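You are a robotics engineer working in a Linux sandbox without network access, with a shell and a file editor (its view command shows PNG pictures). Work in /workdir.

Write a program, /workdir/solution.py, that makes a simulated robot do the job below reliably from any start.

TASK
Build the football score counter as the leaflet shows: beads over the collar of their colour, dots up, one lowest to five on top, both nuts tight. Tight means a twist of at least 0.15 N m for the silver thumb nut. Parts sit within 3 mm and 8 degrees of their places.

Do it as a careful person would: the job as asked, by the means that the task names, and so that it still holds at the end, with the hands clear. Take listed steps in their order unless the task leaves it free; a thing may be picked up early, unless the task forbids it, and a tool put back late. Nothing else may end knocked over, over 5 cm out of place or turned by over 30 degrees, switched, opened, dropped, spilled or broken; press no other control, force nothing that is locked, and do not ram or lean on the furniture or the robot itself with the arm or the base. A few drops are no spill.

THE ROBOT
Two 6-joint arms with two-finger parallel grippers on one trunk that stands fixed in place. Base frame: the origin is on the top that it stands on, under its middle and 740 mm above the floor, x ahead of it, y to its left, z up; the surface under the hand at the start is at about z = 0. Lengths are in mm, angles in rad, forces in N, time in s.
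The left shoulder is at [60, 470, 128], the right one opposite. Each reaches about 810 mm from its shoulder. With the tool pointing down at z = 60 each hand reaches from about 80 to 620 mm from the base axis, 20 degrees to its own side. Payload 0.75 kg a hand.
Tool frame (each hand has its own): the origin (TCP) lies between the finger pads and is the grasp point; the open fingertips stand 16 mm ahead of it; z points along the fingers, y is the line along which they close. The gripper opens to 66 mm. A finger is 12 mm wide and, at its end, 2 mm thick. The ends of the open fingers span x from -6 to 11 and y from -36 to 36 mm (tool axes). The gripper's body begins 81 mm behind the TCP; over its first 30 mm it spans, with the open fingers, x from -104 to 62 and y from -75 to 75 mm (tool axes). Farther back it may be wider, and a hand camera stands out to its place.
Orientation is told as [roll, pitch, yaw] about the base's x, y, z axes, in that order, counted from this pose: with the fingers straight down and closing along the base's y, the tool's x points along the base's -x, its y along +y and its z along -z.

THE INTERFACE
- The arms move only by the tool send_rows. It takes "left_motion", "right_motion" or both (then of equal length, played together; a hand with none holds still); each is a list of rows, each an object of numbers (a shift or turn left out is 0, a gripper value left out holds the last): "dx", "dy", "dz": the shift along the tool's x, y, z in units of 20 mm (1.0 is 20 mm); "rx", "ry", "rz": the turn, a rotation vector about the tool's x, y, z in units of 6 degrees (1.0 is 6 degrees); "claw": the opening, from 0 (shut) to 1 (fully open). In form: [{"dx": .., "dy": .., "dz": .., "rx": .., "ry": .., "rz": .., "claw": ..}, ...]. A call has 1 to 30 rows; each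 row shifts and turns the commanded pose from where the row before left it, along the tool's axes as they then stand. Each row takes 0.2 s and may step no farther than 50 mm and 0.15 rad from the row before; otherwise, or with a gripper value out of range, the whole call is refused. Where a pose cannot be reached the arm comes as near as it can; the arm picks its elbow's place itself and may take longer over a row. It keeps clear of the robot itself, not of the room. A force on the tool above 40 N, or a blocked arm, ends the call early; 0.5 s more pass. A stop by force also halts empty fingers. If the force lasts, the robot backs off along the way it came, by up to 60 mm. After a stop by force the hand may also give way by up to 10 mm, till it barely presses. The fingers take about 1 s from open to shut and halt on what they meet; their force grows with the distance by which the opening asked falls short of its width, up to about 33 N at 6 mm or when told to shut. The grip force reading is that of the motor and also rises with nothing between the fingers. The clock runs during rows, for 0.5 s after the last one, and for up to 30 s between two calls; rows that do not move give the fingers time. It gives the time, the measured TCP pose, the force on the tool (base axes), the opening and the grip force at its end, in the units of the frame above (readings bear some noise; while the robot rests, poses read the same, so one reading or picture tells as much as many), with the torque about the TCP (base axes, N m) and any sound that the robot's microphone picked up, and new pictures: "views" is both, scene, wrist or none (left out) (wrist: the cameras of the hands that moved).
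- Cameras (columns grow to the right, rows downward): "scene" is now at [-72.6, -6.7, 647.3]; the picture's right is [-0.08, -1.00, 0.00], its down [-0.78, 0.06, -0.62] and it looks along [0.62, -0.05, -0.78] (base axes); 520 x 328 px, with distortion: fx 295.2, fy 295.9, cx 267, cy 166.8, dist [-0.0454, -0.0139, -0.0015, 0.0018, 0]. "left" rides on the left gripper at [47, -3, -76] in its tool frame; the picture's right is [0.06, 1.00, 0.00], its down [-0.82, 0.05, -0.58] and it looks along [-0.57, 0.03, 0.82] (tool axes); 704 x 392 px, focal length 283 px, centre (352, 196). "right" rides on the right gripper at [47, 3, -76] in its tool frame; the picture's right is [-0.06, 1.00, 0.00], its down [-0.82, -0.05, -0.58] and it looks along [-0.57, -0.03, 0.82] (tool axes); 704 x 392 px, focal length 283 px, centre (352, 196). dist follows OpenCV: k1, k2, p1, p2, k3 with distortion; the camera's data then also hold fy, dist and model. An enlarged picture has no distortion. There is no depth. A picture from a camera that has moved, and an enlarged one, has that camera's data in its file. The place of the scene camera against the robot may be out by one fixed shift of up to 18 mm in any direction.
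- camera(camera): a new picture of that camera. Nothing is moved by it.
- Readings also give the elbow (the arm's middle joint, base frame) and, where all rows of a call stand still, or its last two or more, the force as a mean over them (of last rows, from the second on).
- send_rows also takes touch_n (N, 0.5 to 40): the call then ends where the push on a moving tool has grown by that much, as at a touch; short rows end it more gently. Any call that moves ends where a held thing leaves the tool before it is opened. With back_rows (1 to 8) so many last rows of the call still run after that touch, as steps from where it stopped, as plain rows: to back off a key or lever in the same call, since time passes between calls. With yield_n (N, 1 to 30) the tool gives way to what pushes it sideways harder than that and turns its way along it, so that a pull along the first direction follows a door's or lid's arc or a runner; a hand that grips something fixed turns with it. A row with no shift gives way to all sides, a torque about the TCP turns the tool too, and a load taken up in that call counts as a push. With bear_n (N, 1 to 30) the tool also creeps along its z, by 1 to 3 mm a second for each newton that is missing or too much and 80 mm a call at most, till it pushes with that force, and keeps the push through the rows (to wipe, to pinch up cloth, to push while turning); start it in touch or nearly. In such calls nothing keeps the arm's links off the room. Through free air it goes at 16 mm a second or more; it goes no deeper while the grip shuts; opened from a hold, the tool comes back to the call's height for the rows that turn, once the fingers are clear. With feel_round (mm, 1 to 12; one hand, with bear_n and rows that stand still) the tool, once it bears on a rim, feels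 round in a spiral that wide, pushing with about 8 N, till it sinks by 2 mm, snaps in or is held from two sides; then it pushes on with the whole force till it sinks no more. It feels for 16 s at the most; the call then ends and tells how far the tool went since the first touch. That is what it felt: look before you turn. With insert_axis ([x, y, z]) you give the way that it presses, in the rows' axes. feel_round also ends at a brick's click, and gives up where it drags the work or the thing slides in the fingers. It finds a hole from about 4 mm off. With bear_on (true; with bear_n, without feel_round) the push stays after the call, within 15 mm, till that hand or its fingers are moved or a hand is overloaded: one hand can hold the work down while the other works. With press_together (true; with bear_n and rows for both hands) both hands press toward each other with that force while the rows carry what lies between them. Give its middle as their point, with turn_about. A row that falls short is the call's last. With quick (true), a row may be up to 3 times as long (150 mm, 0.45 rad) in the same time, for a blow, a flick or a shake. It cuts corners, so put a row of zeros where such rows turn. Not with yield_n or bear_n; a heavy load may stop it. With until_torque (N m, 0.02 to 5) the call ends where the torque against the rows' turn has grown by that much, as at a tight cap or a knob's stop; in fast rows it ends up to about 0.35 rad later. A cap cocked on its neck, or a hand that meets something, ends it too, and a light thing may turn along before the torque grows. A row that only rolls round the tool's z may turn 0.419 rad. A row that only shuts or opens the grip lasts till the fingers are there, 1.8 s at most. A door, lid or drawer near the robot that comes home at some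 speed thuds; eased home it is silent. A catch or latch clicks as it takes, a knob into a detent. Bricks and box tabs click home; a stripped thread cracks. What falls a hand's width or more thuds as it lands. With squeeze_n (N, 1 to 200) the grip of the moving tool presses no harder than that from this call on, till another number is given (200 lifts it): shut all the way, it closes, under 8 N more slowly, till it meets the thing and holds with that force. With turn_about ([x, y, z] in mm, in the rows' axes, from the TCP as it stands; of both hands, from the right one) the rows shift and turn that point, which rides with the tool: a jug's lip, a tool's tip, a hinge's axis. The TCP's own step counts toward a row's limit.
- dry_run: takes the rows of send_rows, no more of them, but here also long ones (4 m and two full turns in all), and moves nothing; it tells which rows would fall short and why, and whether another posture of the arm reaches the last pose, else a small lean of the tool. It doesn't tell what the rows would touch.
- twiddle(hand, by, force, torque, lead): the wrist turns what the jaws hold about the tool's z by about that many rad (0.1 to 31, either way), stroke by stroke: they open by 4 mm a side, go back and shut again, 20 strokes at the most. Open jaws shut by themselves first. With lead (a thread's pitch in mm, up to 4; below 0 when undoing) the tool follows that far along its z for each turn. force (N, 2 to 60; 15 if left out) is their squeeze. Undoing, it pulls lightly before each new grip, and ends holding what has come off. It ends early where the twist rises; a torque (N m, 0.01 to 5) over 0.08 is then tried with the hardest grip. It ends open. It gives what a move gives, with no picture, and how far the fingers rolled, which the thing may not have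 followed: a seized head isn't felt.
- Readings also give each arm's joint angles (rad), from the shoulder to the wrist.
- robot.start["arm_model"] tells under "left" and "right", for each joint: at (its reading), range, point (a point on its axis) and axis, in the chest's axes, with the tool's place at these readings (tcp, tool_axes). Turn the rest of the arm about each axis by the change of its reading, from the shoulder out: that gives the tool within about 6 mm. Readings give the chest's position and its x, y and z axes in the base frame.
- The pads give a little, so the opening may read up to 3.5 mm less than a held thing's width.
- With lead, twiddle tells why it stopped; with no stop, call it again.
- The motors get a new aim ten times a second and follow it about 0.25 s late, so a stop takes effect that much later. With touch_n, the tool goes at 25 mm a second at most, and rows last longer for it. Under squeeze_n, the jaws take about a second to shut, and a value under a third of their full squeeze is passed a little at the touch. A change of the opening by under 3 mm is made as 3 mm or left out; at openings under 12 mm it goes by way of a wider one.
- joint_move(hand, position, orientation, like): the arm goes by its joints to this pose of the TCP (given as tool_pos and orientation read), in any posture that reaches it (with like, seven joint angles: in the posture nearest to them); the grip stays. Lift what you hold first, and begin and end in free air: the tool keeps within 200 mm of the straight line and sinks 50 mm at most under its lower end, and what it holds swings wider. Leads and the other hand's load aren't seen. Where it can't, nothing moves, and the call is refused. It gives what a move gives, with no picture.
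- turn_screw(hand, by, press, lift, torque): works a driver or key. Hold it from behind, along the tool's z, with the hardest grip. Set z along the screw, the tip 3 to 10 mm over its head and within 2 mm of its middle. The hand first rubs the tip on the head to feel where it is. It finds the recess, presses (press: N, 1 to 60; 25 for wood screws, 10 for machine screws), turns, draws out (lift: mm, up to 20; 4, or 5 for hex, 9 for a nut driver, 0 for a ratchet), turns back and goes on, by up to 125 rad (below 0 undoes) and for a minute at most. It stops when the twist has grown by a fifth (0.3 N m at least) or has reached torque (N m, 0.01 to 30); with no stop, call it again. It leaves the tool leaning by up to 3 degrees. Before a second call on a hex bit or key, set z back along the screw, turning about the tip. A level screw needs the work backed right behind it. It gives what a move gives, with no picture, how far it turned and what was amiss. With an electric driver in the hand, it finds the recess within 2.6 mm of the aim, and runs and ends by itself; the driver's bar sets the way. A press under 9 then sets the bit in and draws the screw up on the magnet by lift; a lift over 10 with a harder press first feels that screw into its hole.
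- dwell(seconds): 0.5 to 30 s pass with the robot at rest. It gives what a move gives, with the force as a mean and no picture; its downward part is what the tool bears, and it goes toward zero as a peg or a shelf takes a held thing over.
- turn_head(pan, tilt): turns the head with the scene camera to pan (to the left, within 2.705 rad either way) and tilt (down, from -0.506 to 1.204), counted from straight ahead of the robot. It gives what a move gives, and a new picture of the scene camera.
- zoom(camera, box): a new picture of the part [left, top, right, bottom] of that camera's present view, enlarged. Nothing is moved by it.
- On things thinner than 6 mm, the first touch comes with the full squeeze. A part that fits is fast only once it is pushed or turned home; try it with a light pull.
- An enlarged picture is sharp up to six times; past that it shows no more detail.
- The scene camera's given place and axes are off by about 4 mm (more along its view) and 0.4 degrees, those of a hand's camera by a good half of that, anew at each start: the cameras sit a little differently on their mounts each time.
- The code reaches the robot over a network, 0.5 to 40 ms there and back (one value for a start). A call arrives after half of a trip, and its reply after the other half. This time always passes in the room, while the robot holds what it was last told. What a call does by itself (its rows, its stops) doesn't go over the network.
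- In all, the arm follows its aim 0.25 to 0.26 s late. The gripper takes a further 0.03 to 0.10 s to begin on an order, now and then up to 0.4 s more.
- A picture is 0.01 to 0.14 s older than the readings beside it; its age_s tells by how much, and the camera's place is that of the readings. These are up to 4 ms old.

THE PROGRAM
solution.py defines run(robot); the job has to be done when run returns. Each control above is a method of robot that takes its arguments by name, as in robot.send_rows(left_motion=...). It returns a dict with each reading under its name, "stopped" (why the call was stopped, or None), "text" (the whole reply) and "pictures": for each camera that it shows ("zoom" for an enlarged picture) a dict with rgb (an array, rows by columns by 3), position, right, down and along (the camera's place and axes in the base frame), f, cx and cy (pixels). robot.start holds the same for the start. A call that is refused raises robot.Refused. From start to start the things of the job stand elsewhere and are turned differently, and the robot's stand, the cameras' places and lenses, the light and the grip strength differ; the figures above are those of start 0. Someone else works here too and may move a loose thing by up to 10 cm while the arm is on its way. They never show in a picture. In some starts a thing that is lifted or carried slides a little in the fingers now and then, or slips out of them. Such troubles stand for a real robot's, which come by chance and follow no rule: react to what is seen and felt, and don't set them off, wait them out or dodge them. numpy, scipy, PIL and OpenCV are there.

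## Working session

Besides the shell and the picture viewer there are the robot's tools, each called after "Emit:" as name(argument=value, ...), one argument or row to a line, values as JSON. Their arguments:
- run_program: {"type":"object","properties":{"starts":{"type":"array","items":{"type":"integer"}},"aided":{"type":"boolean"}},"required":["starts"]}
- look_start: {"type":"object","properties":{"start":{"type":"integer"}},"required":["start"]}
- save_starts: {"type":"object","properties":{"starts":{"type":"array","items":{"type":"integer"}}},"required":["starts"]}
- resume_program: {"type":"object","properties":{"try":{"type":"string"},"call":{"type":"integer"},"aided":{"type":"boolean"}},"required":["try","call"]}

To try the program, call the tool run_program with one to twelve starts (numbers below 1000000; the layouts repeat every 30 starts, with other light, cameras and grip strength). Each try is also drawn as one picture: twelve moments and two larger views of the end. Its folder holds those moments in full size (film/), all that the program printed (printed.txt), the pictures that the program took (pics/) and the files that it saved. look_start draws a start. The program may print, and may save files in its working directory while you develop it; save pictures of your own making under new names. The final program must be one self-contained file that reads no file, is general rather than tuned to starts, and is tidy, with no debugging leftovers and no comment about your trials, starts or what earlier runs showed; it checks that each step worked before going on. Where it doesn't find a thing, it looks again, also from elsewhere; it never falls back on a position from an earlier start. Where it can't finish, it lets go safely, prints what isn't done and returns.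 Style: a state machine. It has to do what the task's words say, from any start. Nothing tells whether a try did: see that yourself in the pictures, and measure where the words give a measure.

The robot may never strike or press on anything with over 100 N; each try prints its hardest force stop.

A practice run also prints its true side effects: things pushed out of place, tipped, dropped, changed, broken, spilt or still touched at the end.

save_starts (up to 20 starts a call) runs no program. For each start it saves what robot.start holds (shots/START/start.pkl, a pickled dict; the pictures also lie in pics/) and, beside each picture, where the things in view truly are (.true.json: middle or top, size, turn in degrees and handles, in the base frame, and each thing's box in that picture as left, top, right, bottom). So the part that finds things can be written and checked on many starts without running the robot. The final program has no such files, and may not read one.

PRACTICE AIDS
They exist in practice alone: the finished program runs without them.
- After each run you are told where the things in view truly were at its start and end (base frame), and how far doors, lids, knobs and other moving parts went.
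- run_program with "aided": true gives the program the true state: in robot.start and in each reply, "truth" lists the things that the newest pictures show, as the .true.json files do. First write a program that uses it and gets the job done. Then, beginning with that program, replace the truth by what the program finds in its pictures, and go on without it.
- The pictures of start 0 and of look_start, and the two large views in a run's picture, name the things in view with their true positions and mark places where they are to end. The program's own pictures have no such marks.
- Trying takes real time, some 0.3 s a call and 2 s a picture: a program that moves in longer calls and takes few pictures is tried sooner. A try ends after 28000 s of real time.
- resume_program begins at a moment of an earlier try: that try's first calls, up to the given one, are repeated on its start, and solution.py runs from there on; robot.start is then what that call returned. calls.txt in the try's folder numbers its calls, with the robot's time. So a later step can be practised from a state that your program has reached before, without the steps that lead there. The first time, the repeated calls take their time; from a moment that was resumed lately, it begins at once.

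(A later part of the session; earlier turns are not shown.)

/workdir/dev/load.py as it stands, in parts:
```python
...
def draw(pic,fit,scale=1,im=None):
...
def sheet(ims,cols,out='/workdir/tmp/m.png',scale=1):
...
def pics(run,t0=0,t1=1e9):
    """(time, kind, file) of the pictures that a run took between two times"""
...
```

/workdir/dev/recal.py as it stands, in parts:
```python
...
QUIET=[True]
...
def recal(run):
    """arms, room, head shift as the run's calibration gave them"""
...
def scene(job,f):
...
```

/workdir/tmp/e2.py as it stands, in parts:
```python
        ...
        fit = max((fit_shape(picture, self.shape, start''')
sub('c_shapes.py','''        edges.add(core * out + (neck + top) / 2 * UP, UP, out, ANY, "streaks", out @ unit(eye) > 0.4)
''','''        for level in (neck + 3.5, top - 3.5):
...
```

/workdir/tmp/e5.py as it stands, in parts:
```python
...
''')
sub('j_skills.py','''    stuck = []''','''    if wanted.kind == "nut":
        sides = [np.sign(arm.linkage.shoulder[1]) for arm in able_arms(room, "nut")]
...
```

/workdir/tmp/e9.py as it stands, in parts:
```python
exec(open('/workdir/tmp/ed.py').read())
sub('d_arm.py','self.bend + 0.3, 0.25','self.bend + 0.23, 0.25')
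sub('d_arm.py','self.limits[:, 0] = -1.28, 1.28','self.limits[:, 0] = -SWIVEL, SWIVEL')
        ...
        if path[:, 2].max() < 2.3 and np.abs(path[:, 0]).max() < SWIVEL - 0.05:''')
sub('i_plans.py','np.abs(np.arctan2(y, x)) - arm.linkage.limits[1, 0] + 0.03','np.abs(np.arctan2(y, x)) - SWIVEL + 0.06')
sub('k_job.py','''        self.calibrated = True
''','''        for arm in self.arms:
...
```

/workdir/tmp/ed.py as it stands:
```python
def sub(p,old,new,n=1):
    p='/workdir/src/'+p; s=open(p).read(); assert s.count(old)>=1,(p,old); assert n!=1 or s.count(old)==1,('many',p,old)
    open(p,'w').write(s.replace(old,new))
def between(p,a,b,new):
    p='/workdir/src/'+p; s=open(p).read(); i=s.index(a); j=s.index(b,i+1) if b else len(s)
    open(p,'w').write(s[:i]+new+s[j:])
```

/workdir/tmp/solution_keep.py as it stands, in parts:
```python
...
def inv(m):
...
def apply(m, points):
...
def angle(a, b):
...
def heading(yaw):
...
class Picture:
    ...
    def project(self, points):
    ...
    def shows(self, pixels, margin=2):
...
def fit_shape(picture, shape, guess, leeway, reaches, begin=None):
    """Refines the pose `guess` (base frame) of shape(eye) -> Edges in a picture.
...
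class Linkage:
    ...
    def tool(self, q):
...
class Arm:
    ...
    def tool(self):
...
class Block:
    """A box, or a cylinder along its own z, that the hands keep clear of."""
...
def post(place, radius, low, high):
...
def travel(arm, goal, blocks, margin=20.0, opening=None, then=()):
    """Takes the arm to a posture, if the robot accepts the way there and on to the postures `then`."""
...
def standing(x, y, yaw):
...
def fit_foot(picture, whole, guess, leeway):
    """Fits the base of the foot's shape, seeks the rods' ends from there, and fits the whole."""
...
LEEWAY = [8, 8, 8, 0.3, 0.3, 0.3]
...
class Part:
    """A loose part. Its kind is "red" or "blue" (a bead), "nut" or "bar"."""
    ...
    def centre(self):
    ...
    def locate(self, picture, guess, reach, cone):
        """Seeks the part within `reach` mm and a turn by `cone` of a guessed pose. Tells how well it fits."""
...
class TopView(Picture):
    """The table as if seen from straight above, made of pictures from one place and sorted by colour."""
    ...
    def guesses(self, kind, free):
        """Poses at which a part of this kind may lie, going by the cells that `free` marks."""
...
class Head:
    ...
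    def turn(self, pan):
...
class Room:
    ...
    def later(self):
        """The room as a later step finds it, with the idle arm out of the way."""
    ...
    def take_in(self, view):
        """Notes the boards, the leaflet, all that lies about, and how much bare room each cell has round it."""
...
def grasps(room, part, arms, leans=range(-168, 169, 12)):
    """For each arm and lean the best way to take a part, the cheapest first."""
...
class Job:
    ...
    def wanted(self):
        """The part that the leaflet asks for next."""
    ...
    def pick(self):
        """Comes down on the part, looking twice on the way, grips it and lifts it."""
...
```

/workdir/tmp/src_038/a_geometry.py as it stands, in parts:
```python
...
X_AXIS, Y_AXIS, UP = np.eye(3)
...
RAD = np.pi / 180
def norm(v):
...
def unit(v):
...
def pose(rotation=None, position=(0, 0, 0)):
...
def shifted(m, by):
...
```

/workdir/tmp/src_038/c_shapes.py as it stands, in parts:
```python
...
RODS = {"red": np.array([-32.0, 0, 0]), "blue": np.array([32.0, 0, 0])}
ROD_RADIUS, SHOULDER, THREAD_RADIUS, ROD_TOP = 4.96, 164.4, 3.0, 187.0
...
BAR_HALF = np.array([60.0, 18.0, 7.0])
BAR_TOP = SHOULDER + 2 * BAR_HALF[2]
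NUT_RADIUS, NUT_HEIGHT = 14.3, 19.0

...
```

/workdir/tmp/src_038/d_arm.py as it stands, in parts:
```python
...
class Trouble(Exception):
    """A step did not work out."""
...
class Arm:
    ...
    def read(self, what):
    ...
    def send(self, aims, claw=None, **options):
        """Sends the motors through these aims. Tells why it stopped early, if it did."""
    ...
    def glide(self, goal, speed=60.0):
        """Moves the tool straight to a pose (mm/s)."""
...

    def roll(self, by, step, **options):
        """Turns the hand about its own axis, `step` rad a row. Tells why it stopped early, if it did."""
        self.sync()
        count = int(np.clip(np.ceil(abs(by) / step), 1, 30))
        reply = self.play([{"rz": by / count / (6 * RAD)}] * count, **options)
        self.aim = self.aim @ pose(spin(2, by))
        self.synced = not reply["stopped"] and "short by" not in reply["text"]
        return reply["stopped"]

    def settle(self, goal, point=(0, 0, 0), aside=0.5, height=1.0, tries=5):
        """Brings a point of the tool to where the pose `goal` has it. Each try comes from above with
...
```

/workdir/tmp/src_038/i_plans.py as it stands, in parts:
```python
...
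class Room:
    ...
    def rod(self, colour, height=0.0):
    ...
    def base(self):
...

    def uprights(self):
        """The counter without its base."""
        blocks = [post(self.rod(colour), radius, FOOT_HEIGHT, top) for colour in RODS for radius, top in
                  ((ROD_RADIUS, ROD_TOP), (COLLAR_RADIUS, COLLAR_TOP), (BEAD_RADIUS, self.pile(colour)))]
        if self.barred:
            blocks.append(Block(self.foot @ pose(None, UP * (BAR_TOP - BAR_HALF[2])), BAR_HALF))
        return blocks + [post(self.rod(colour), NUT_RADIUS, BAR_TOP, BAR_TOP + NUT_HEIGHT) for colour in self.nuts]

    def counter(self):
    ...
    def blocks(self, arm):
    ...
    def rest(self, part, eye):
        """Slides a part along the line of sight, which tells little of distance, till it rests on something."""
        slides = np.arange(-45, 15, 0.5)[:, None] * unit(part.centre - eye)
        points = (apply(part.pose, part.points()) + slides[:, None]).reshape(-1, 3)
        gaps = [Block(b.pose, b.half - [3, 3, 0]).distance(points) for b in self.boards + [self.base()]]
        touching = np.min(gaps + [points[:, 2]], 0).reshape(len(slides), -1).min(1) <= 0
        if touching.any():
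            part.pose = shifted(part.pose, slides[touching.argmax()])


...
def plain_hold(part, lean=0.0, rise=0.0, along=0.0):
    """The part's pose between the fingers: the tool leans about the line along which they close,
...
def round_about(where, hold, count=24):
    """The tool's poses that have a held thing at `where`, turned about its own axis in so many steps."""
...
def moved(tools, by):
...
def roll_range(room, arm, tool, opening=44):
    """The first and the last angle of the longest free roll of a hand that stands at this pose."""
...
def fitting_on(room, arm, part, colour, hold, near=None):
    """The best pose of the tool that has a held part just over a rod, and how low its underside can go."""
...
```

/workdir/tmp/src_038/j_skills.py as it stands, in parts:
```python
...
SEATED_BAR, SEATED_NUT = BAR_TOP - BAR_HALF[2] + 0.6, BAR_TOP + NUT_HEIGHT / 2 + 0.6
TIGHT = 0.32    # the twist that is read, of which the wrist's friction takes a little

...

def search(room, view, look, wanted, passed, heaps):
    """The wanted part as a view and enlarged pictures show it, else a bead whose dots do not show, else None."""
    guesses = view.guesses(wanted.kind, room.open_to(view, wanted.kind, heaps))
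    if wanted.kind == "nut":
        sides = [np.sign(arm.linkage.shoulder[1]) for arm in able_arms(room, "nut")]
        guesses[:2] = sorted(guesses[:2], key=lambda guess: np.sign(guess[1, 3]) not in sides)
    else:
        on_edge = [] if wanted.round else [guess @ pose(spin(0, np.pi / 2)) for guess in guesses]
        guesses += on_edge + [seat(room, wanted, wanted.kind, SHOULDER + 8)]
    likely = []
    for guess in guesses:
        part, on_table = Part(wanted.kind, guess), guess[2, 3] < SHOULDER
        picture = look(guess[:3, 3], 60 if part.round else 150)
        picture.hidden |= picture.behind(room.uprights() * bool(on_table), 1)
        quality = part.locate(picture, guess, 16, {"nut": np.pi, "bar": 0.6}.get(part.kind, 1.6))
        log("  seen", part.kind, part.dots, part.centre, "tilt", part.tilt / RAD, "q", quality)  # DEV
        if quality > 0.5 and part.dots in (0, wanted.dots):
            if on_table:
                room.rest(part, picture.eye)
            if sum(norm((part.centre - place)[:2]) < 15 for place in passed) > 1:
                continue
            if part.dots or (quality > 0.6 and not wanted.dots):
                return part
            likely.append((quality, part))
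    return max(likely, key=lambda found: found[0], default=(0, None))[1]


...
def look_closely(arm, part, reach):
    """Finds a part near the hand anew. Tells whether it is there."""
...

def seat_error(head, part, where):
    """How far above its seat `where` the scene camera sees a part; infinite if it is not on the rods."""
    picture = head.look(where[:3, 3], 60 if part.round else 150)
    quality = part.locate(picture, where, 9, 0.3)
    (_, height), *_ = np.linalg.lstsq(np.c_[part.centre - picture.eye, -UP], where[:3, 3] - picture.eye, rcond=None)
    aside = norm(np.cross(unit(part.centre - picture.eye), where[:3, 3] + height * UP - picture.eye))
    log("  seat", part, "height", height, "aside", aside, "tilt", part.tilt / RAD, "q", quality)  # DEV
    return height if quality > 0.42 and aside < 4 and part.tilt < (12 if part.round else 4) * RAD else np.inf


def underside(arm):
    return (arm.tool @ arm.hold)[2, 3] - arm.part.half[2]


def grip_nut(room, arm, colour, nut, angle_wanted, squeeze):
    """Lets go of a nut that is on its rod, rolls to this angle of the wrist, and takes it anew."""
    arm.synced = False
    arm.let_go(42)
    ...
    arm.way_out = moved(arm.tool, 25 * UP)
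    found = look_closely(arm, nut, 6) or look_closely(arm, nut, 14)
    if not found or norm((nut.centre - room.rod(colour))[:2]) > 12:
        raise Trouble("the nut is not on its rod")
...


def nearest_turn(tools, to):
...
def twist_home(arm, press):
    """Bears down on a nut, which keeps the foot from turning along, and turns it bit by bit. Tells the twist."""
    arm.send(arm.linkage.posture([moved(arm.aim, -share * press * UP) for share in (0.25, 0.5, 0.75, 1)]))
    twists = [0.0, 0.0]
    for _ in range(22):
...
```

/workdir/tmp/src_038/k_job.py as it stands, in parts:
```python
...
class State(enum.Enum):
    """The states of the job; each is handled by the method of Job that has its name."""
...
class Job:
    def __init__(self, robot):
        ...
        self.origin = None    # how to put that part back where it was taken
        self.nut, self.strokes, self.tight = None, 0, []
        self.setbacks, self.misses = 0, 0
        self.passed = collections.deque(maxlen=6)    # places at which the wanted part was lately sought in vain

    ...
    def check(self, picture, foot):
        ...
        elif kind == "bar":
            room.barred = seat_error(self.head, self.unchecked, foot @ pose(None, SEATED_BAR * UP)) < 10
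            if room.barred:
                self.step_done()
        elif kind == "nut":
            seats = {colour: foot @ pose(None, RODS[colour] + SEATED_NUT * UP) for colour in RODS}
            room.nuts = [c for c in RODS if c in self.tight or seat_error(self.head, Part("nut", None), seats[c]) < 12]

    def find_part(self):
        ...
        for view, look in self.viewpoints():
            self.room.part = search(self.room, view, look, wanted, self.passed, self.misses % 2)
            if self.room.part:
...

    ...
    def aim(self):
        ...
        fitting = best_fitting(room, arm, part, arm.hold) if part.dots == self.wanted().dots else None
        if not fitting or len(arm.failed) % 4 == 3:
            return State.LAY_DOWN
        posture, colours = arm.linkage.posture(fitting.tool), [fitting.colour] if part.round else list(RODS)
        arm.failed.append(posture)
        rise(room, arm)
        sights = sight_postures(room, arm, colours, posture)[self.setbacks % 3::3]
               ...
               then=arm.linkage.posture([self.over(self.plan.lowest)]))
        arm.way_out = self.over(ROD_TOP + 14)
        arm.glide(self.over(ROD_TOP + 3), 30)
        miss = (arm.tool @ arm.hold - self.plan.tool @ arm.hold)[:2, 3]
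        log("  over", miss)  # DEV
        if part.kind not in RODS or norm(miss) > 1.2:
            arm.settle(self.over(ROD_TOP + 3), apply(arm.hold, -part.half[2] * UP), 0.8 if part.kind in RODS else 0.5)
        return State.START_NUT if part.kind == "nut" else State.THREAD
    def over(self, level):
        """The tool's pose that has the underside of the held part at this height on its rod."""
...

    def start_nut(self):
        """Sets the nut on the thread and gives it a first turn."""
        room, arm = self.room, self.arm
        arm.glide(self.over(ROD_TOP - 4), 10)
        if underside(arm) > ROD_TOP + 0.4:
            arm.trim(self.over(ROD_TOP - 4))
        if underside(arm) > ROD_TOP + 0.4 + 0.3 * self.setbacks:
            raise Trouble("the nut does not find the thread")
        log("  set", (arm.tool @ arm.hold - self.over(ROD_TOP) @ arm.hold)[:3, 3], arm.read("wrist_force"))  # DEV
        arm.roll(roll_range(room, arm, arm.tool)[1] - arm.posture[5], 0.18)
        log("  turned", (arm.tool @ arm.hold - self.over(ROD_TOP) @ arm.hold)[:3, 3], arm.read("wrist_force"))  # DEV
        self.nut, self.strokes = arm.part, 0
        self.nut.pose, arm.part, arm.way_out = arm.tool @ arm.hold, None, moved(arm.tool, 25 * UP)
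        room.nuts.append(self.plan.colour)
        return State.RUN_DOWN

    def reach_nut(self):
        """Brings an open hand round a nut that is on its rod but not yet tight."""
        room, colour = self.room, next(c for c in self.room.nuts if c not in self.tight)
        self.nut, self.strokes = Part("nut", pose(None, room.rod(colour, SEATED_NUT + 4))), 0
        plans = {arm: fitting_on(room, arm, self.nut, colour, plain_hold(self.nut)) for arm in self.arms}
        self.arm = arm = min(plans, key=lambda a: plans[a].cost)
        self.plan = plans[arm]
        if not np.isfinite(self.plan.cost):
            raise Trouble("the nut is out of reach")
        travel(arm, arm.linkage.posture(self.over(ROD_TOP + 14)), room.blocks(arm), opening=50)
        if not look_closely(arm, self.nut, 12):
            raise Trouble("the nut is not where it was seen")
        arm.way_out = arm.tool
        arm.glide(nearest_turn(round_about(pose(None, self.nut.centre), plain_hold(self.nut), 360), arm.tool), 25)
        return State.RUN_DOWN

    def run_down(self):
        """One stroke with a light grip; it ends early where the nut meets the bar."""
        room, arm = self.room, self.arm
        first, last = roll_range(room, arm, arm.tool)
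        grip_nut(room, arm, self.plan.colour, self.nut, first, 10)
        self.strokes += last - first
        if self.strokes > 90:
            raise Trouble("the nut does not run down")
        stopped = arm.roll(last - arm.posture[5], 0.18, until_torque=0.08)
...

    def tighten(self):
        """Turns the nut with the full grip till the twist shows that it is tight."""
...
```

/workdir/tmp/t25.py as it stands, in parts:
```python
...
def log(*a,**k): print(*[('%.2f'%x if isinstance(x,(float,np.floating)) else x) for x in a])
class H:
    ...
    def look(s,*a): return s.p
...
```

```bash
cd /workdir && cat > tmp/e1.py <<'EOF'
exec(open('/workdir/tmp/ed.py').read())
# seat checks
between('j_skills.py','def seat_error(','def underside(','''def bar_shows(head, foot):
    """Whether the scene camera sees the bar on the rods' shoulders."""
    bar, where = Part("bar", None), foot @ pose(None, SEATED_BAR * UP)
    picture = head.look(where[:3, 3], 150)
    quality = bar.locate(picture, where, 9, 0.3)
    (_, height), *_ = np.linalg.lstsq(np.c_[bar.centre - picture.eye, -UP], where[:3, 3] - picture.eye, rcond=None)
    aside = norm(np.cross(unit(bar.centre - picture.eye), where[:3, 3] + height * UP - picture.eye))
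    log("  seat", bar, "height", height, "aside", aside, "tilt", bar.tilt / RAD, "pitch", bar.pose[2, 0] / RAD, "q", quality)  # DEV
    return quality > 0.42 and aside < 4 and height < 10 and bar.tilt < 14 * RAD and abs(bar.pose[2, 0]) < 4.5 * RAD


def at_rod(nut, rod):
    """Whether a nut stands at the end of a rod, be it on the thread or beside it."""
    return nut.tilt < 15 * RAD and norm((nut.centre - rod)[:2]) < 18 and nut.centre[2] > SHOULDER


def nut_shows(head, rod):
    """Whether the scene camera sees a nut at the end of a rod."""
    nut, where = Part("nut", None), pose(None, rod + (SEATED_NUT + 2) * UP)
    quality = nut.locate(head.look(where[:3, 3], 60), where, 16, 0.3)
    log("  seat", nut, nut.centre - where[:3, 3], "tilt", nut.tilt / RAD, "q", quality)  # DEV
    return quality > 0.42 and at_rod(nut, rod)


''')
sub('k_job.py','''            room.barred = seat_error(self.head, self.unchecked, foot @ pose(None, SEATED_BAR * UP)) < 10
''','''            room.barred = bar_shows(self.head, foot)
''')
sub('k_job.py','''            seats = {colour: foot @ pose(None, RODS[colour] + SEATED_NUT * UP) for colour in RODS}
            room.nuts = [c for c in RODS if c in self.tight or seat_error(self.head, Part("nut", None), seats[c]) < 12]
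''','''            room.nuts = [c for c in RODS if c in self.tight or nut_shows(self.head, room.rod(c))]
''')
# search on the bar
sub('j_skills.py','''def search(room, view, look, wanted, passed, heaps):
    """The wanted part as a view and enlarged pictures show it, else a bead whose dots do not show, else None."""
''','''def search(room, view, look, wanted, passed, heaps, strayed):
    """The wanted part as a view and enlarged pictures show it, else a bead whose dots do not show, else None.
    A nut that may have `strayed` is first sought on the bar."""
''')
sub('j_skills.py','''not in sides)
    else:''','''not in sides)
        guesses[:0] = [room.foot @ pose(None, [x, 0, BAR_TOP + 12]) for x in (-48, -16, 16, 48) if strayed]
    else:''')
sub('j_skills.py','''            if on_table:
                room.rest(part, picture.eye)
            if sum(norm((part.centre - place)[:2]) < 15 for place in passed) > 1:
                continue
''','''            if part.kind == "nut" and any(at_rod(part, room.rod(colour)) for colour in RODS):
                continue
            if on_table or part.kind == "nut":
                room.rest(part, picture.eye)
            if sum(norm((part.centre - place)[:2]) < 15 for place in passed) > 1:
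                continue
''')
sub('k_job.py','wanted, self.passed, self.misses % 2)','wanted, self.passed, self.misses % 2, self.setbacks > 0)')
sub('i_plans.py','''        if self.barred:
            blocks.append(Block(self.foot @ pose(None, UP * (BAR_TOP - BAR_HALF[2])), BAR_HALF))
        return blocks + [post(self.rod(colour), NUT_RADIUS, BAR_TOP, BAR_TOP + NUT_HEIGHT) for colour in self.nuts]
''','''        blocks += [post(self.rod(colour), NUT_RADIUS, BAR_TOP, BAR_TOP + NUT_HEIGHT) for colour in self.nuts]
        return blocks + self.bar()
''')
sub('i_plans.py','''    def uprights(self):''','''    def bar(self):
        return [Block(self.foot @ pose(None, UP * (BAR_TOP - BAR_HALF[2])), BAR_HALF)] * self.barred

    def uprights(self):''')
sub('i_plans.py','for b in self.boards + [self.base()]]','for b in self.boards + [self.base()] + self.bar()]')
# aim
sub('k_job.py','''        if not fitting or len(arm.failed) % 4 == 3:
            return State.LAY_DOWN
        posture, colours = arm.linkage.posture(fitting.tool), [fitting.colour] if part.round else list(RODS)
        arm.failed.append(posture)
''','''        if not fitting:
            return State.LAY_DOWN
        posture, colours = arm.linkage.posture(fitting.tool), [fitting.colour] if part.round else list(RODS)
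        arm.failed.append(posture)
        if len(arm.failed) % 4 == 0:
            return State.LAY_DOWN
''')
sub('k_job.py','''        arm.way_out = self.over(ROD_TOP + 14)
        arm.glide(self.over(ROD_TOP + 3), 30)
''','''        arm.way_out, poised = self.over(ROD_TOP + 14), self.over(ROD_TOP + (7 if part.kind == "nut" else 5))
        arm.glide(poised, 30)
''')
sub('k_job.py','arm.settle(self.over(ROD_TOP + 3), apply','arm.settle(poised, apply')
# nut start
between('k_job.py','    def start_nut(self):','    def tighten(self):','''    def start_nut(self):
        """Presses the nut into the mouth of the thread and gives it a first turn."""
        room, arm = self.room, self.arm
        arm.glide(self.over(ROD_TOP - 4), 10)
        log("  touch", (arm.tool @ arm.hold - self.over(ROD_TOP) @ arm.hold)[:3, 3], arm.read("wrist_force"))  # DEV
        arm.press(5)
        log("  set", (arm.tool @ arm.hold - self.over(ROD_TOP) @ arm.hold)[:3, 3], arm.read("wrist_force"))  # DEV
        if not -5.3 < underside(arm) - ROD_TOP < 0.2 + 0.3 * self.setbacks:
            raise Trouble("the nut does not find the thread")
        arm.roll(roll_range(room, arm, arm.tool)[1] - arm.posture[5], 0.18)
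        log("  turned", (arm.tool @ arm.hold - self.over(ROD_TOP) @ arm.hold)[:3, 3], arm.read("wrist_force"))  # DEV
        self.nut, self.due = arm.part, np.inf
        self.nut.pose, arm.part, arm.way_out = arm.tool @ arm.hold, None, moved(arm.tool, 25 * UP)
        room.nuts.append(self.plan.colour)
        return State.RUN_DOWN

    def reach_nut(self):
        """Brings an open hand round a nut that is on its rod but not yet tight. One beside the rod is taken anew."""
        room, colour = self.room, next(c for c in self.room.nuts if c not in self.tight)
        self.nut, self.due = Part("nut", pose(None, room.rod(colour, SEATED_NUT + 4))), np.inf
        plans = {arm: fitting_on(room, arm, self.nut, colour, plain_hold(self.nut)) for arm in self.arms}
        self.arm = arm = min(plans, key=lambda a: plans[a].cost)
        self.plan = plans[arm]
        if not np.isfinite(self.plan.cost):
            raise Trouble("the nut is out of reach")
        travel(arm, arm.linkage.posture(self.over(ROD_TOP + 14)), room.blocks(arm), opening=50)
        if not look_closely(arm, self.nut, 18):
            raise Trouble("the nut is not where it was seen")
        if norm((self.nut.centre - room.rod(colour))[:2]) > OFF_THREAD:
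            room.part = self.nut
            room.nuts.remove(colour)
            return State.CHOOSE_GRASP
        arm.way_out = arm.tool
        arm.glide(nearest_turn(round_about(pose(None, self.nut.centre), plain_hold(self.nut), 360), arm.tool), 25)
        return State.RUN_DOWN

    def run_down(self):
        """One stroke with a light grip; it ends early where the nut meets the bar."""
        room, arm = self.room, self.arm
        first, last = roll_range(room, arm, arm.tool)
        grip_nut(room, arm, self.plan.colour, self.nut, first, 10)
        lag = max(self.nut.centre[2] - self.due, 0)
        if lag > 2.5 * PITCH:
            raise Trouble("the nut does not run down")
        stopped = arm.roll(last - arm.posture[5], 0.18, until_torque=0.08)
        self.due = self.nut.centre[2] - lag - PITCH * max(arm.posture[5] - first, 1) / (2 * np.pi)
        log("  stroke to", arm.posture[5], stopped, arm.read("torque"), "lag", lag)  # DEV
        arm.way_out = moved(arm.tool, 25 * UP)
        return State.TIGHTEN if stopped or lag > 1.2 * PITCH else State.RUN_DOWN

''')
sub('k_job.py','''        self.nut, self.strokes, self.tight = None, 0, []
''','''        self.nut, self.due = None, np.inf    # the nut being turned, and the height that it should be down to
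        self.tight = []
''')
sub('j_skills.py','''TIGHT = 0.32''','''OFF_THREAD = 7.0    # a nut so far from a rod's axis is not on that rod
TIGHT = 0.32''')
sub('j_skills.py','norm((nut.centre - room.rod(colour))[:2]) > 12:','norm((nut.centre - room.rod(colour))[:2]) > OFF_THREAD:')
sub('j_skills.py','''    arm.send(arm.linkage.posture([moved(arm.aim, -share * press * UP) for share in (0.25, 0.5, 0.75, 1)]))
''','''    arm.press(press)
''')
sub('d_arm.py','''    def roll(self, by''','''    def press(self, by):
        """Lowers the aim by so many mm, so that the hand bears on what is under it."""
        self.send(self.linkage.posture([shifted(self.aim, -share * by * UP) for share in (0.25, 0.5, 0.75, 1)]))

    def roll(self, by''')
sub('c_shapes.py','NUT_RADIUS, NUT_HEIGHT = 14.3, 19.0','NUT_RADIUS, NUT_HEIGHT, PITCH = 14.3, 19.0, 1.0')
EOF
python tmp/e1.py && grep -n "def shifted" -A5 src/a_geometry.py && python build.py dev && python tmp/lint.py | grep -v "unused local"; python tmp/smoke.py | tail -5; cat tmp/t25.py
```

```text
70:def shifted(m, by):
71-    return pose(m[:3, :3], m[:3, 3] + by)
72-
73-
74-def nudged(m, step):
75-    """The pose shifted by step[:3] and turned by step[3:] about its own origin (outer axes)."""
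2507 lines
unused globals set()
unused attrs/methods {'survey', 'find_part', 'shift_foot', 'choose_grasp', 'run_down', 'pick', 'tighten', 'calibrate', 'reach_nut', 'look_around', 'start_nut', 'give_up', 'thread'}
long lines 0 120
4 [<__main__.Block object at 0x7f349b3ba520>]
red 9
blue 6
nut 9
bar 6
exec(open('/workdir/dev/load.py').read())
def log(*a,**k): print(*[('%.2f'%x if isinstance(x,(float,np.floating)) else x) for x in a])
class H:
    def __init__(s,p): s.p=p
    def look(s,*a): return s.p
D='/workdir/runs/038_start422/pics/'; ims=[]
for a,b in (('488','489'),('533','534')):
    p=Picture(shot(D+a+'_zoom.png')); q=Picture(shot(D+b+'_zoom.png'))
    stacks=dict.fromkeys(RODS,5); sh=lambda eye,tips=True: foot_shape(eye,stacks,False,[],tips)
    g=standing(280,30,-9*RAD); f=fit_foot(p,sh,g,[12,12,15,.01,.01,.1]); print('first',f.pose[:3,3],yaw_of(f.pose)/RAD)
    shift=np.array([280,30,0])-f.pose[:3,3]
    for pp in (p,q): pp.pose=shifted(pp.pose,shift)
    f=fit_foot(p,sh,g,[12,12,1.5,.01,.01,.1]); print(f.pose[:3,3],gap(g,f.pose)[3:]/RAD,[f.found(k) for k in ('tip','rod','box','collar')])
    part=Part('bar',None); print(seat_error(H(q),part,f.pose@pose(None,SEATED_BAR*UP)), part.centre, part.pose[:3,2])
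    fit=fit_shape(q,part.shape,part.pose,LEEWAY,[3]); ims+= [draw(p,f),draw(q,fit)]
sheet(ims,2)
```

```bash
cd /workdir && cat runs/0[23]*_start*/log.txt | grep "seat a thumb" | awk '{printf "%.2f ", $NF}' | tr ' ' '\n' | sort | uniq -c | tr '\n' ';'; echo; cat runs/0[23]*_start*/log.txt | grep "seat the end" | awk '{printf "%.1f/%.1f/%.1f/%.2f ", $6,$8,$10,$NF}' | fold -w 200; cat > tmp/t31.py <<'EOF'
exec(open('/workdir/dev/recal.py').read())
QUIET[0]=False
class H:
    def __init__(s,p): s.p=p
    def look(s,*a): return s.p
QUIET[0]=True
run='038_start422'; job=recal(run); room=job.room; room.stacks=dict(red=5,blue=5)
QUIET[0]=False
D='/workdir/runs/%s/pics/'%run
for a,b in (('488','489'),('533','534')):
    f=fit_foot(scene(job,D+a+'_zoom.png'),room.foot_shape,standing(280,30,-9*RAD),[12,12,1.5,.01,.01,.1])
    print(f.quality(),bar_shows(H(scene(job,D+b+'_zoom.png')),f.pose))
QUIET[0]=True
run='038_start425'; job=recal(run); room=job.room; room.stacks=dict(red=5,blue=5); room.barred=True
QUIET[0]=False
room.foot=standing(320.2,-94.8,161.2*RAD)
P=pics(run,585.2,586.2); print([os.path.basename(p[2]) for p in P])
for c,p in zip(RODS,P[8:10]): print(c,nut_shows(H(scene(job,p[2])),room.rod(c)))
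ims=[]
for x in (-48,-16,16,48):
  for p in (P[8],P[9]):
    pic=scene(job,p[2]); g=room.foot@pose(None,[x,0,BAR_TOP+12]); nut=Part('nut',g)
    if not pic.shows(pic.project(g[:3,3]),60): continue
    q=nut.locate(pic,g,16,np.pi); c=nut.centre.copy(); room.rest(nut,pic.eye)
    print(x,'q %.2f'%q,apply(inv(room.foot),c),'rest',apply(inv(room.foot),nut.centre),'tilt',nut.tilt/RAD,nut.pose[:3,2])
    ims.append(draw(pic,fit_shape(pic,nut.shape,pose(nut.pose[:3,:3],c),LEEWAY,[3])))
    if q>.5:
        room.part=nut; room.take_in(TopView([scene(job,p[2]) for p in P[:7]])); op=grasps(room.later(),nut,job.arms); print([(g.arm.name,round(g.cost),round(angle(g.tool[:3,2],-UP)/RAD)) for g in op]); room.part=None
sheet(ims,3)
EOF
python tmp/t31.py
```

```text
      3 0.11;      2 0.12;      3 0.13;      6 0.14;      4 0.15;      4 0.16;      1 0.17;      5 0.18;      1 0.19;      1 0.21;      3 0.22;      1 0.23;      2 0.73;      2 0.74;      1 0.77;
1.8/0.5/0.7/0.63 2.3/0.9/0.4/0.70 -0.0/0.0/0.7/0.67 0.8/0.8/0.6/0.62 -0.5/1.0/0.9/0.72 0.5/0.6/0.7/0.61 1.2/0.3/0.7/0.67 4.3/0.7/0.4/0.71 1.6/0.5/0.3/0.68 -15.1/0.3/0.4/0.27 -1.0/0.5/2.3/0.63 -1.1/0.0
/1.1/0.63 1.8/0.3/0.4/0.64 5.2/0.9/0.2/0.71 4.6/0.6/0.2/0.70 5.2/0.2/0.3/0.69 5.2/0.5/0.3/0.70 4.9/0.1/0.1/0.68 0.4/0.6/0.5/0.68 0.2/0.6/1.1/0.60 3.1/0.0/0.6/0.66 0.8/0.9/0.3/0.56 1.6/0.1/0.2/0.60 -0.
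6/0.2/1.8/0.59 0.3/0.3/0.4/0.65 -0.3/0.6/0.7/0.65 0.1/1.0/0.7/0.68 0.5/0.0/0.2/0.62 -0.3/0.4/1.0/0.65 -0.1/0.2/0.8/0.57 0.7/0.4/0.6/0.58 -0.5/0.1/0.5/0.58 0.7/0.6/0.4/0.65 -0.6/0.2/1.4/0.52 1.2/0.1/0.
6/0.63 -0.1/0.3/1.2/0.58 -0.4/0.2/0.9/0.64 1.1/0.2/0.7/0.62 0.7/0.6/1.2/0.61 -15.9/4.2/8.4/0.24 0.3/0.4/0.9/0.60 -15.4/0.4/5.5/0.29 1.2/0.7/1.0/0.64 5.5/10.6/7.4/0.22 -1.5/6.7/9.7/0.24 3.2/7.8/6.3/0.2
4 -0.4/7.6/14.5/0.24 3.5/8.3/1.7/0.24 2.2/8.0/5.3/0.24 -0.6/7.2/13.5/0.24 -0.6/7.4/14.7/0.23 3.3/7.9/5.3/0.24 3.4/8.2/2.4/0.24 3.3/8.4/0.3/0.24 -3.7/0.4/15.4/0.20 -0.2/0.5/0.4/0.71 -14.9/1.2/6.9/0.24 
-0.2/0.8/1.2/0.67 -15.5/1.3/10.4/0.23 0.5/0.8/0.6/0.70 17.1/1.5/23.2/0.11 1.2/0.5/0.6/0.66 1.7/7.5/21.3/0.24 -0.5/1.0/0.6/0.67 -7.6/7.8/5.0/0.26 0.4/0.2/1.0/0.60 -10.4/2.6/10.3/0.22 0.2/0.5/0.5/0.64 7
.2/7.7/3.3/0.27 0.3/0.6/0.4/0.59 -6.0/8.9/2.2/0.27 0.8/0.1/2.0/0.58 1.5/0.1/1.0/0.55   seat the end bar height 0.28518766404083157 aside 0.37365012831506855 tilt 7.3031252249425975 pitch -2.8496260417010824 q 0.5934425511477307
0.40502120416266724 True
  seat the end bar height 0.5133426360478145 aside 0.13545834322574174 tilt 7.035225146905013 pitch -2.9469031102248087 q 0.563894895104021
0.4051918428304968 True
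['535_scene.png', '536_zoom.png', '537_zoom.png', '538_zoom.png', '539_zoom.png', '540_zoom.png', '541_zoom.png', '542_zoom.png', '543_zoom.png', '544_zoom.png', '545_zoom.png']
  seat a thumb nut [-4.74  3.39 -5.09] tilt 9.711604437314252 q 0.38094769253480104
red False
  seat a thumb nut [-9.54 -4.48 -3.93] tilt 11.907683352426199 q 0.14375978746605897
blue False
-48 q 0.48 [-35.1   -3.66 183.03] rest [-25.51  -2.67 193.18] tilt 94.93351591081519 [-0.99  0.11 -0.09]
-16 q 0.50 [-23.5   -2.23 195.1 ] rest [-25.55  -2.44 192.92] tilt 93.49277480382689 [-0.99  0.13 -0.06]
[('right', 17, 9), ('right', 18, 3), ('right', 18, 9), ('right', 18, 3), ('right', 19, 21), ('right', 19, 21), ('right', 19, 33), ('right', 20, 33)]
-16 q 0.51 [-21.9   -2.   196.47] rest [-24.98  -2.31 193.21] tilt 94.69838933020777 [-0.99  0.14 -0.08]
[('right', 17, 1), ('right', 17, 11), ('right', 18, 1), ('right', 18, 11), ('right', 18, 23), ('right', 19, 23), ('right', 19, 35), ('right', 19, 35), ('right', 21, 13), ('right', 21, 13)]
16 q 0.31 [ 29.9   -6.16 184.36] rest [ 36.48  -5.33 192.49] tilt 84.55002576201187 [0.34 0.93 0.09]
16 q 0.30 [ 30.25  -6.19 184.41] rest [ 36.83  -5.36 192.55] tilt 84.47481037591031 [0.34 0.94 0.1 ]
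48 q 0.41 [ 61.94  -1.29 183.93] rest [ 62.54  -1.22 184.73] tilt 55.770923918445924 [ 0.78 -0.27  0.56]
```

View /workdir/tmp/m.png

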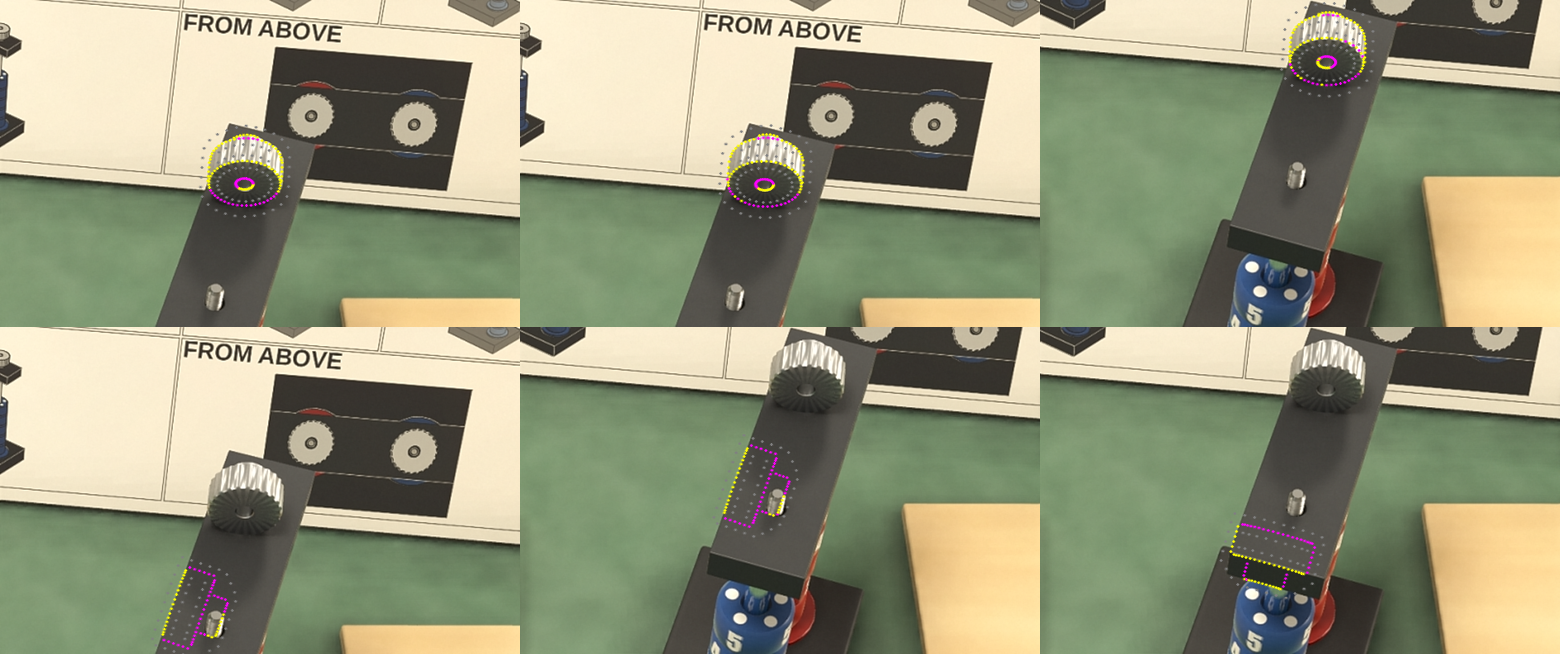

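```bash
cd /workdir && cat > tmp/e2.py <<'EOF'
exec(open('/workdir/tmp/ed.py').read())
sub('j_skills.py','height < 10 and bar.tilt < 14 * RAD and abs(bar.pose[2, 0]) < 4.5 * RAD','height < 10 and bar.tilt < 12 * RAD')
sub('j_skills.py','return quality > 0.42 and at_rod(nut, rod)','return quality > 0.48 and at_rod(nut, rod)')
sub('j_skills.py','if quality > 0.5 and part.dots in (0, wanted.dots):','if quality > (0.5 if on_table else 0.45) and part.dots in (0, wanted.dots):')
sub('j_skills.py','if part.dots or (quality > 0.6 and not wanted.dots):','if part.dots or (not wanted.dots and (quality > 0.6 or not on_table)):')
EOF
python tmp/e2.py && cat > dev/short.py <<'EOF'
import os, re
_K = int(re.search(r'start(\d+)', os.getcwd()).group(1)); _rng = np.random.default_rng(_K)
Job.wanted = lambda self: Part("nut" if self.room.barred else "bar", None)
_left = Job.left_to_do
Job.left_to_do = lambda self: [x for x in _left(self) if "bead" not in x]
_mode = [_K % 4]
_start = Job.start_nut
def _bad_start(self):
    arm, room, mode = self.arm, self.room, _mode[0]
    along = room.foot[:3, 0] * (1 if self.plan.colour == "red" else -1)
    if mode in (1, 2):
        _mode[0] = 0
        off = along * 12 if mode == 1 else along * 4.5
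        log("FORCED", mode)
        self.plan = self.plan._replace(tool=moved(self.plan.tool, off))
        arm.settle(self.over(ROD_TOP + 7), apply(arm.hold, -arm.part.half[2] * UP), 0.7)
        arm.glide(self.over(ROD_TOP - (7 if mode == 1 else 1)), 10)
        self.nut, self.due = arm.part, np.inf
        self.nut.pose, arm.part, arm.way_out = arm.tool @ arm.hold, None, moved(arm.tool, 25 * UP)
        room.nuts.append(self.plan.colour)
        return State.RUN_DOWN
    if mode == 3 and not self.setbacks:
        off = 1.6 * heading(_rng.uniform(0, 6.3))
        log("FORCED bias", off)
        self.plan = self.plan._replace(tool=moved(self.plan.tool, off))
        arm.settle(self.over(ROD_TOP + 7), apply(arm.hold, -arm.part.half[2] * UP), 0.5)
    return _start(self)
Job.start_nut = _bad_start
EOF
python build.py dev/short.py
```

```text
2537 lines
```

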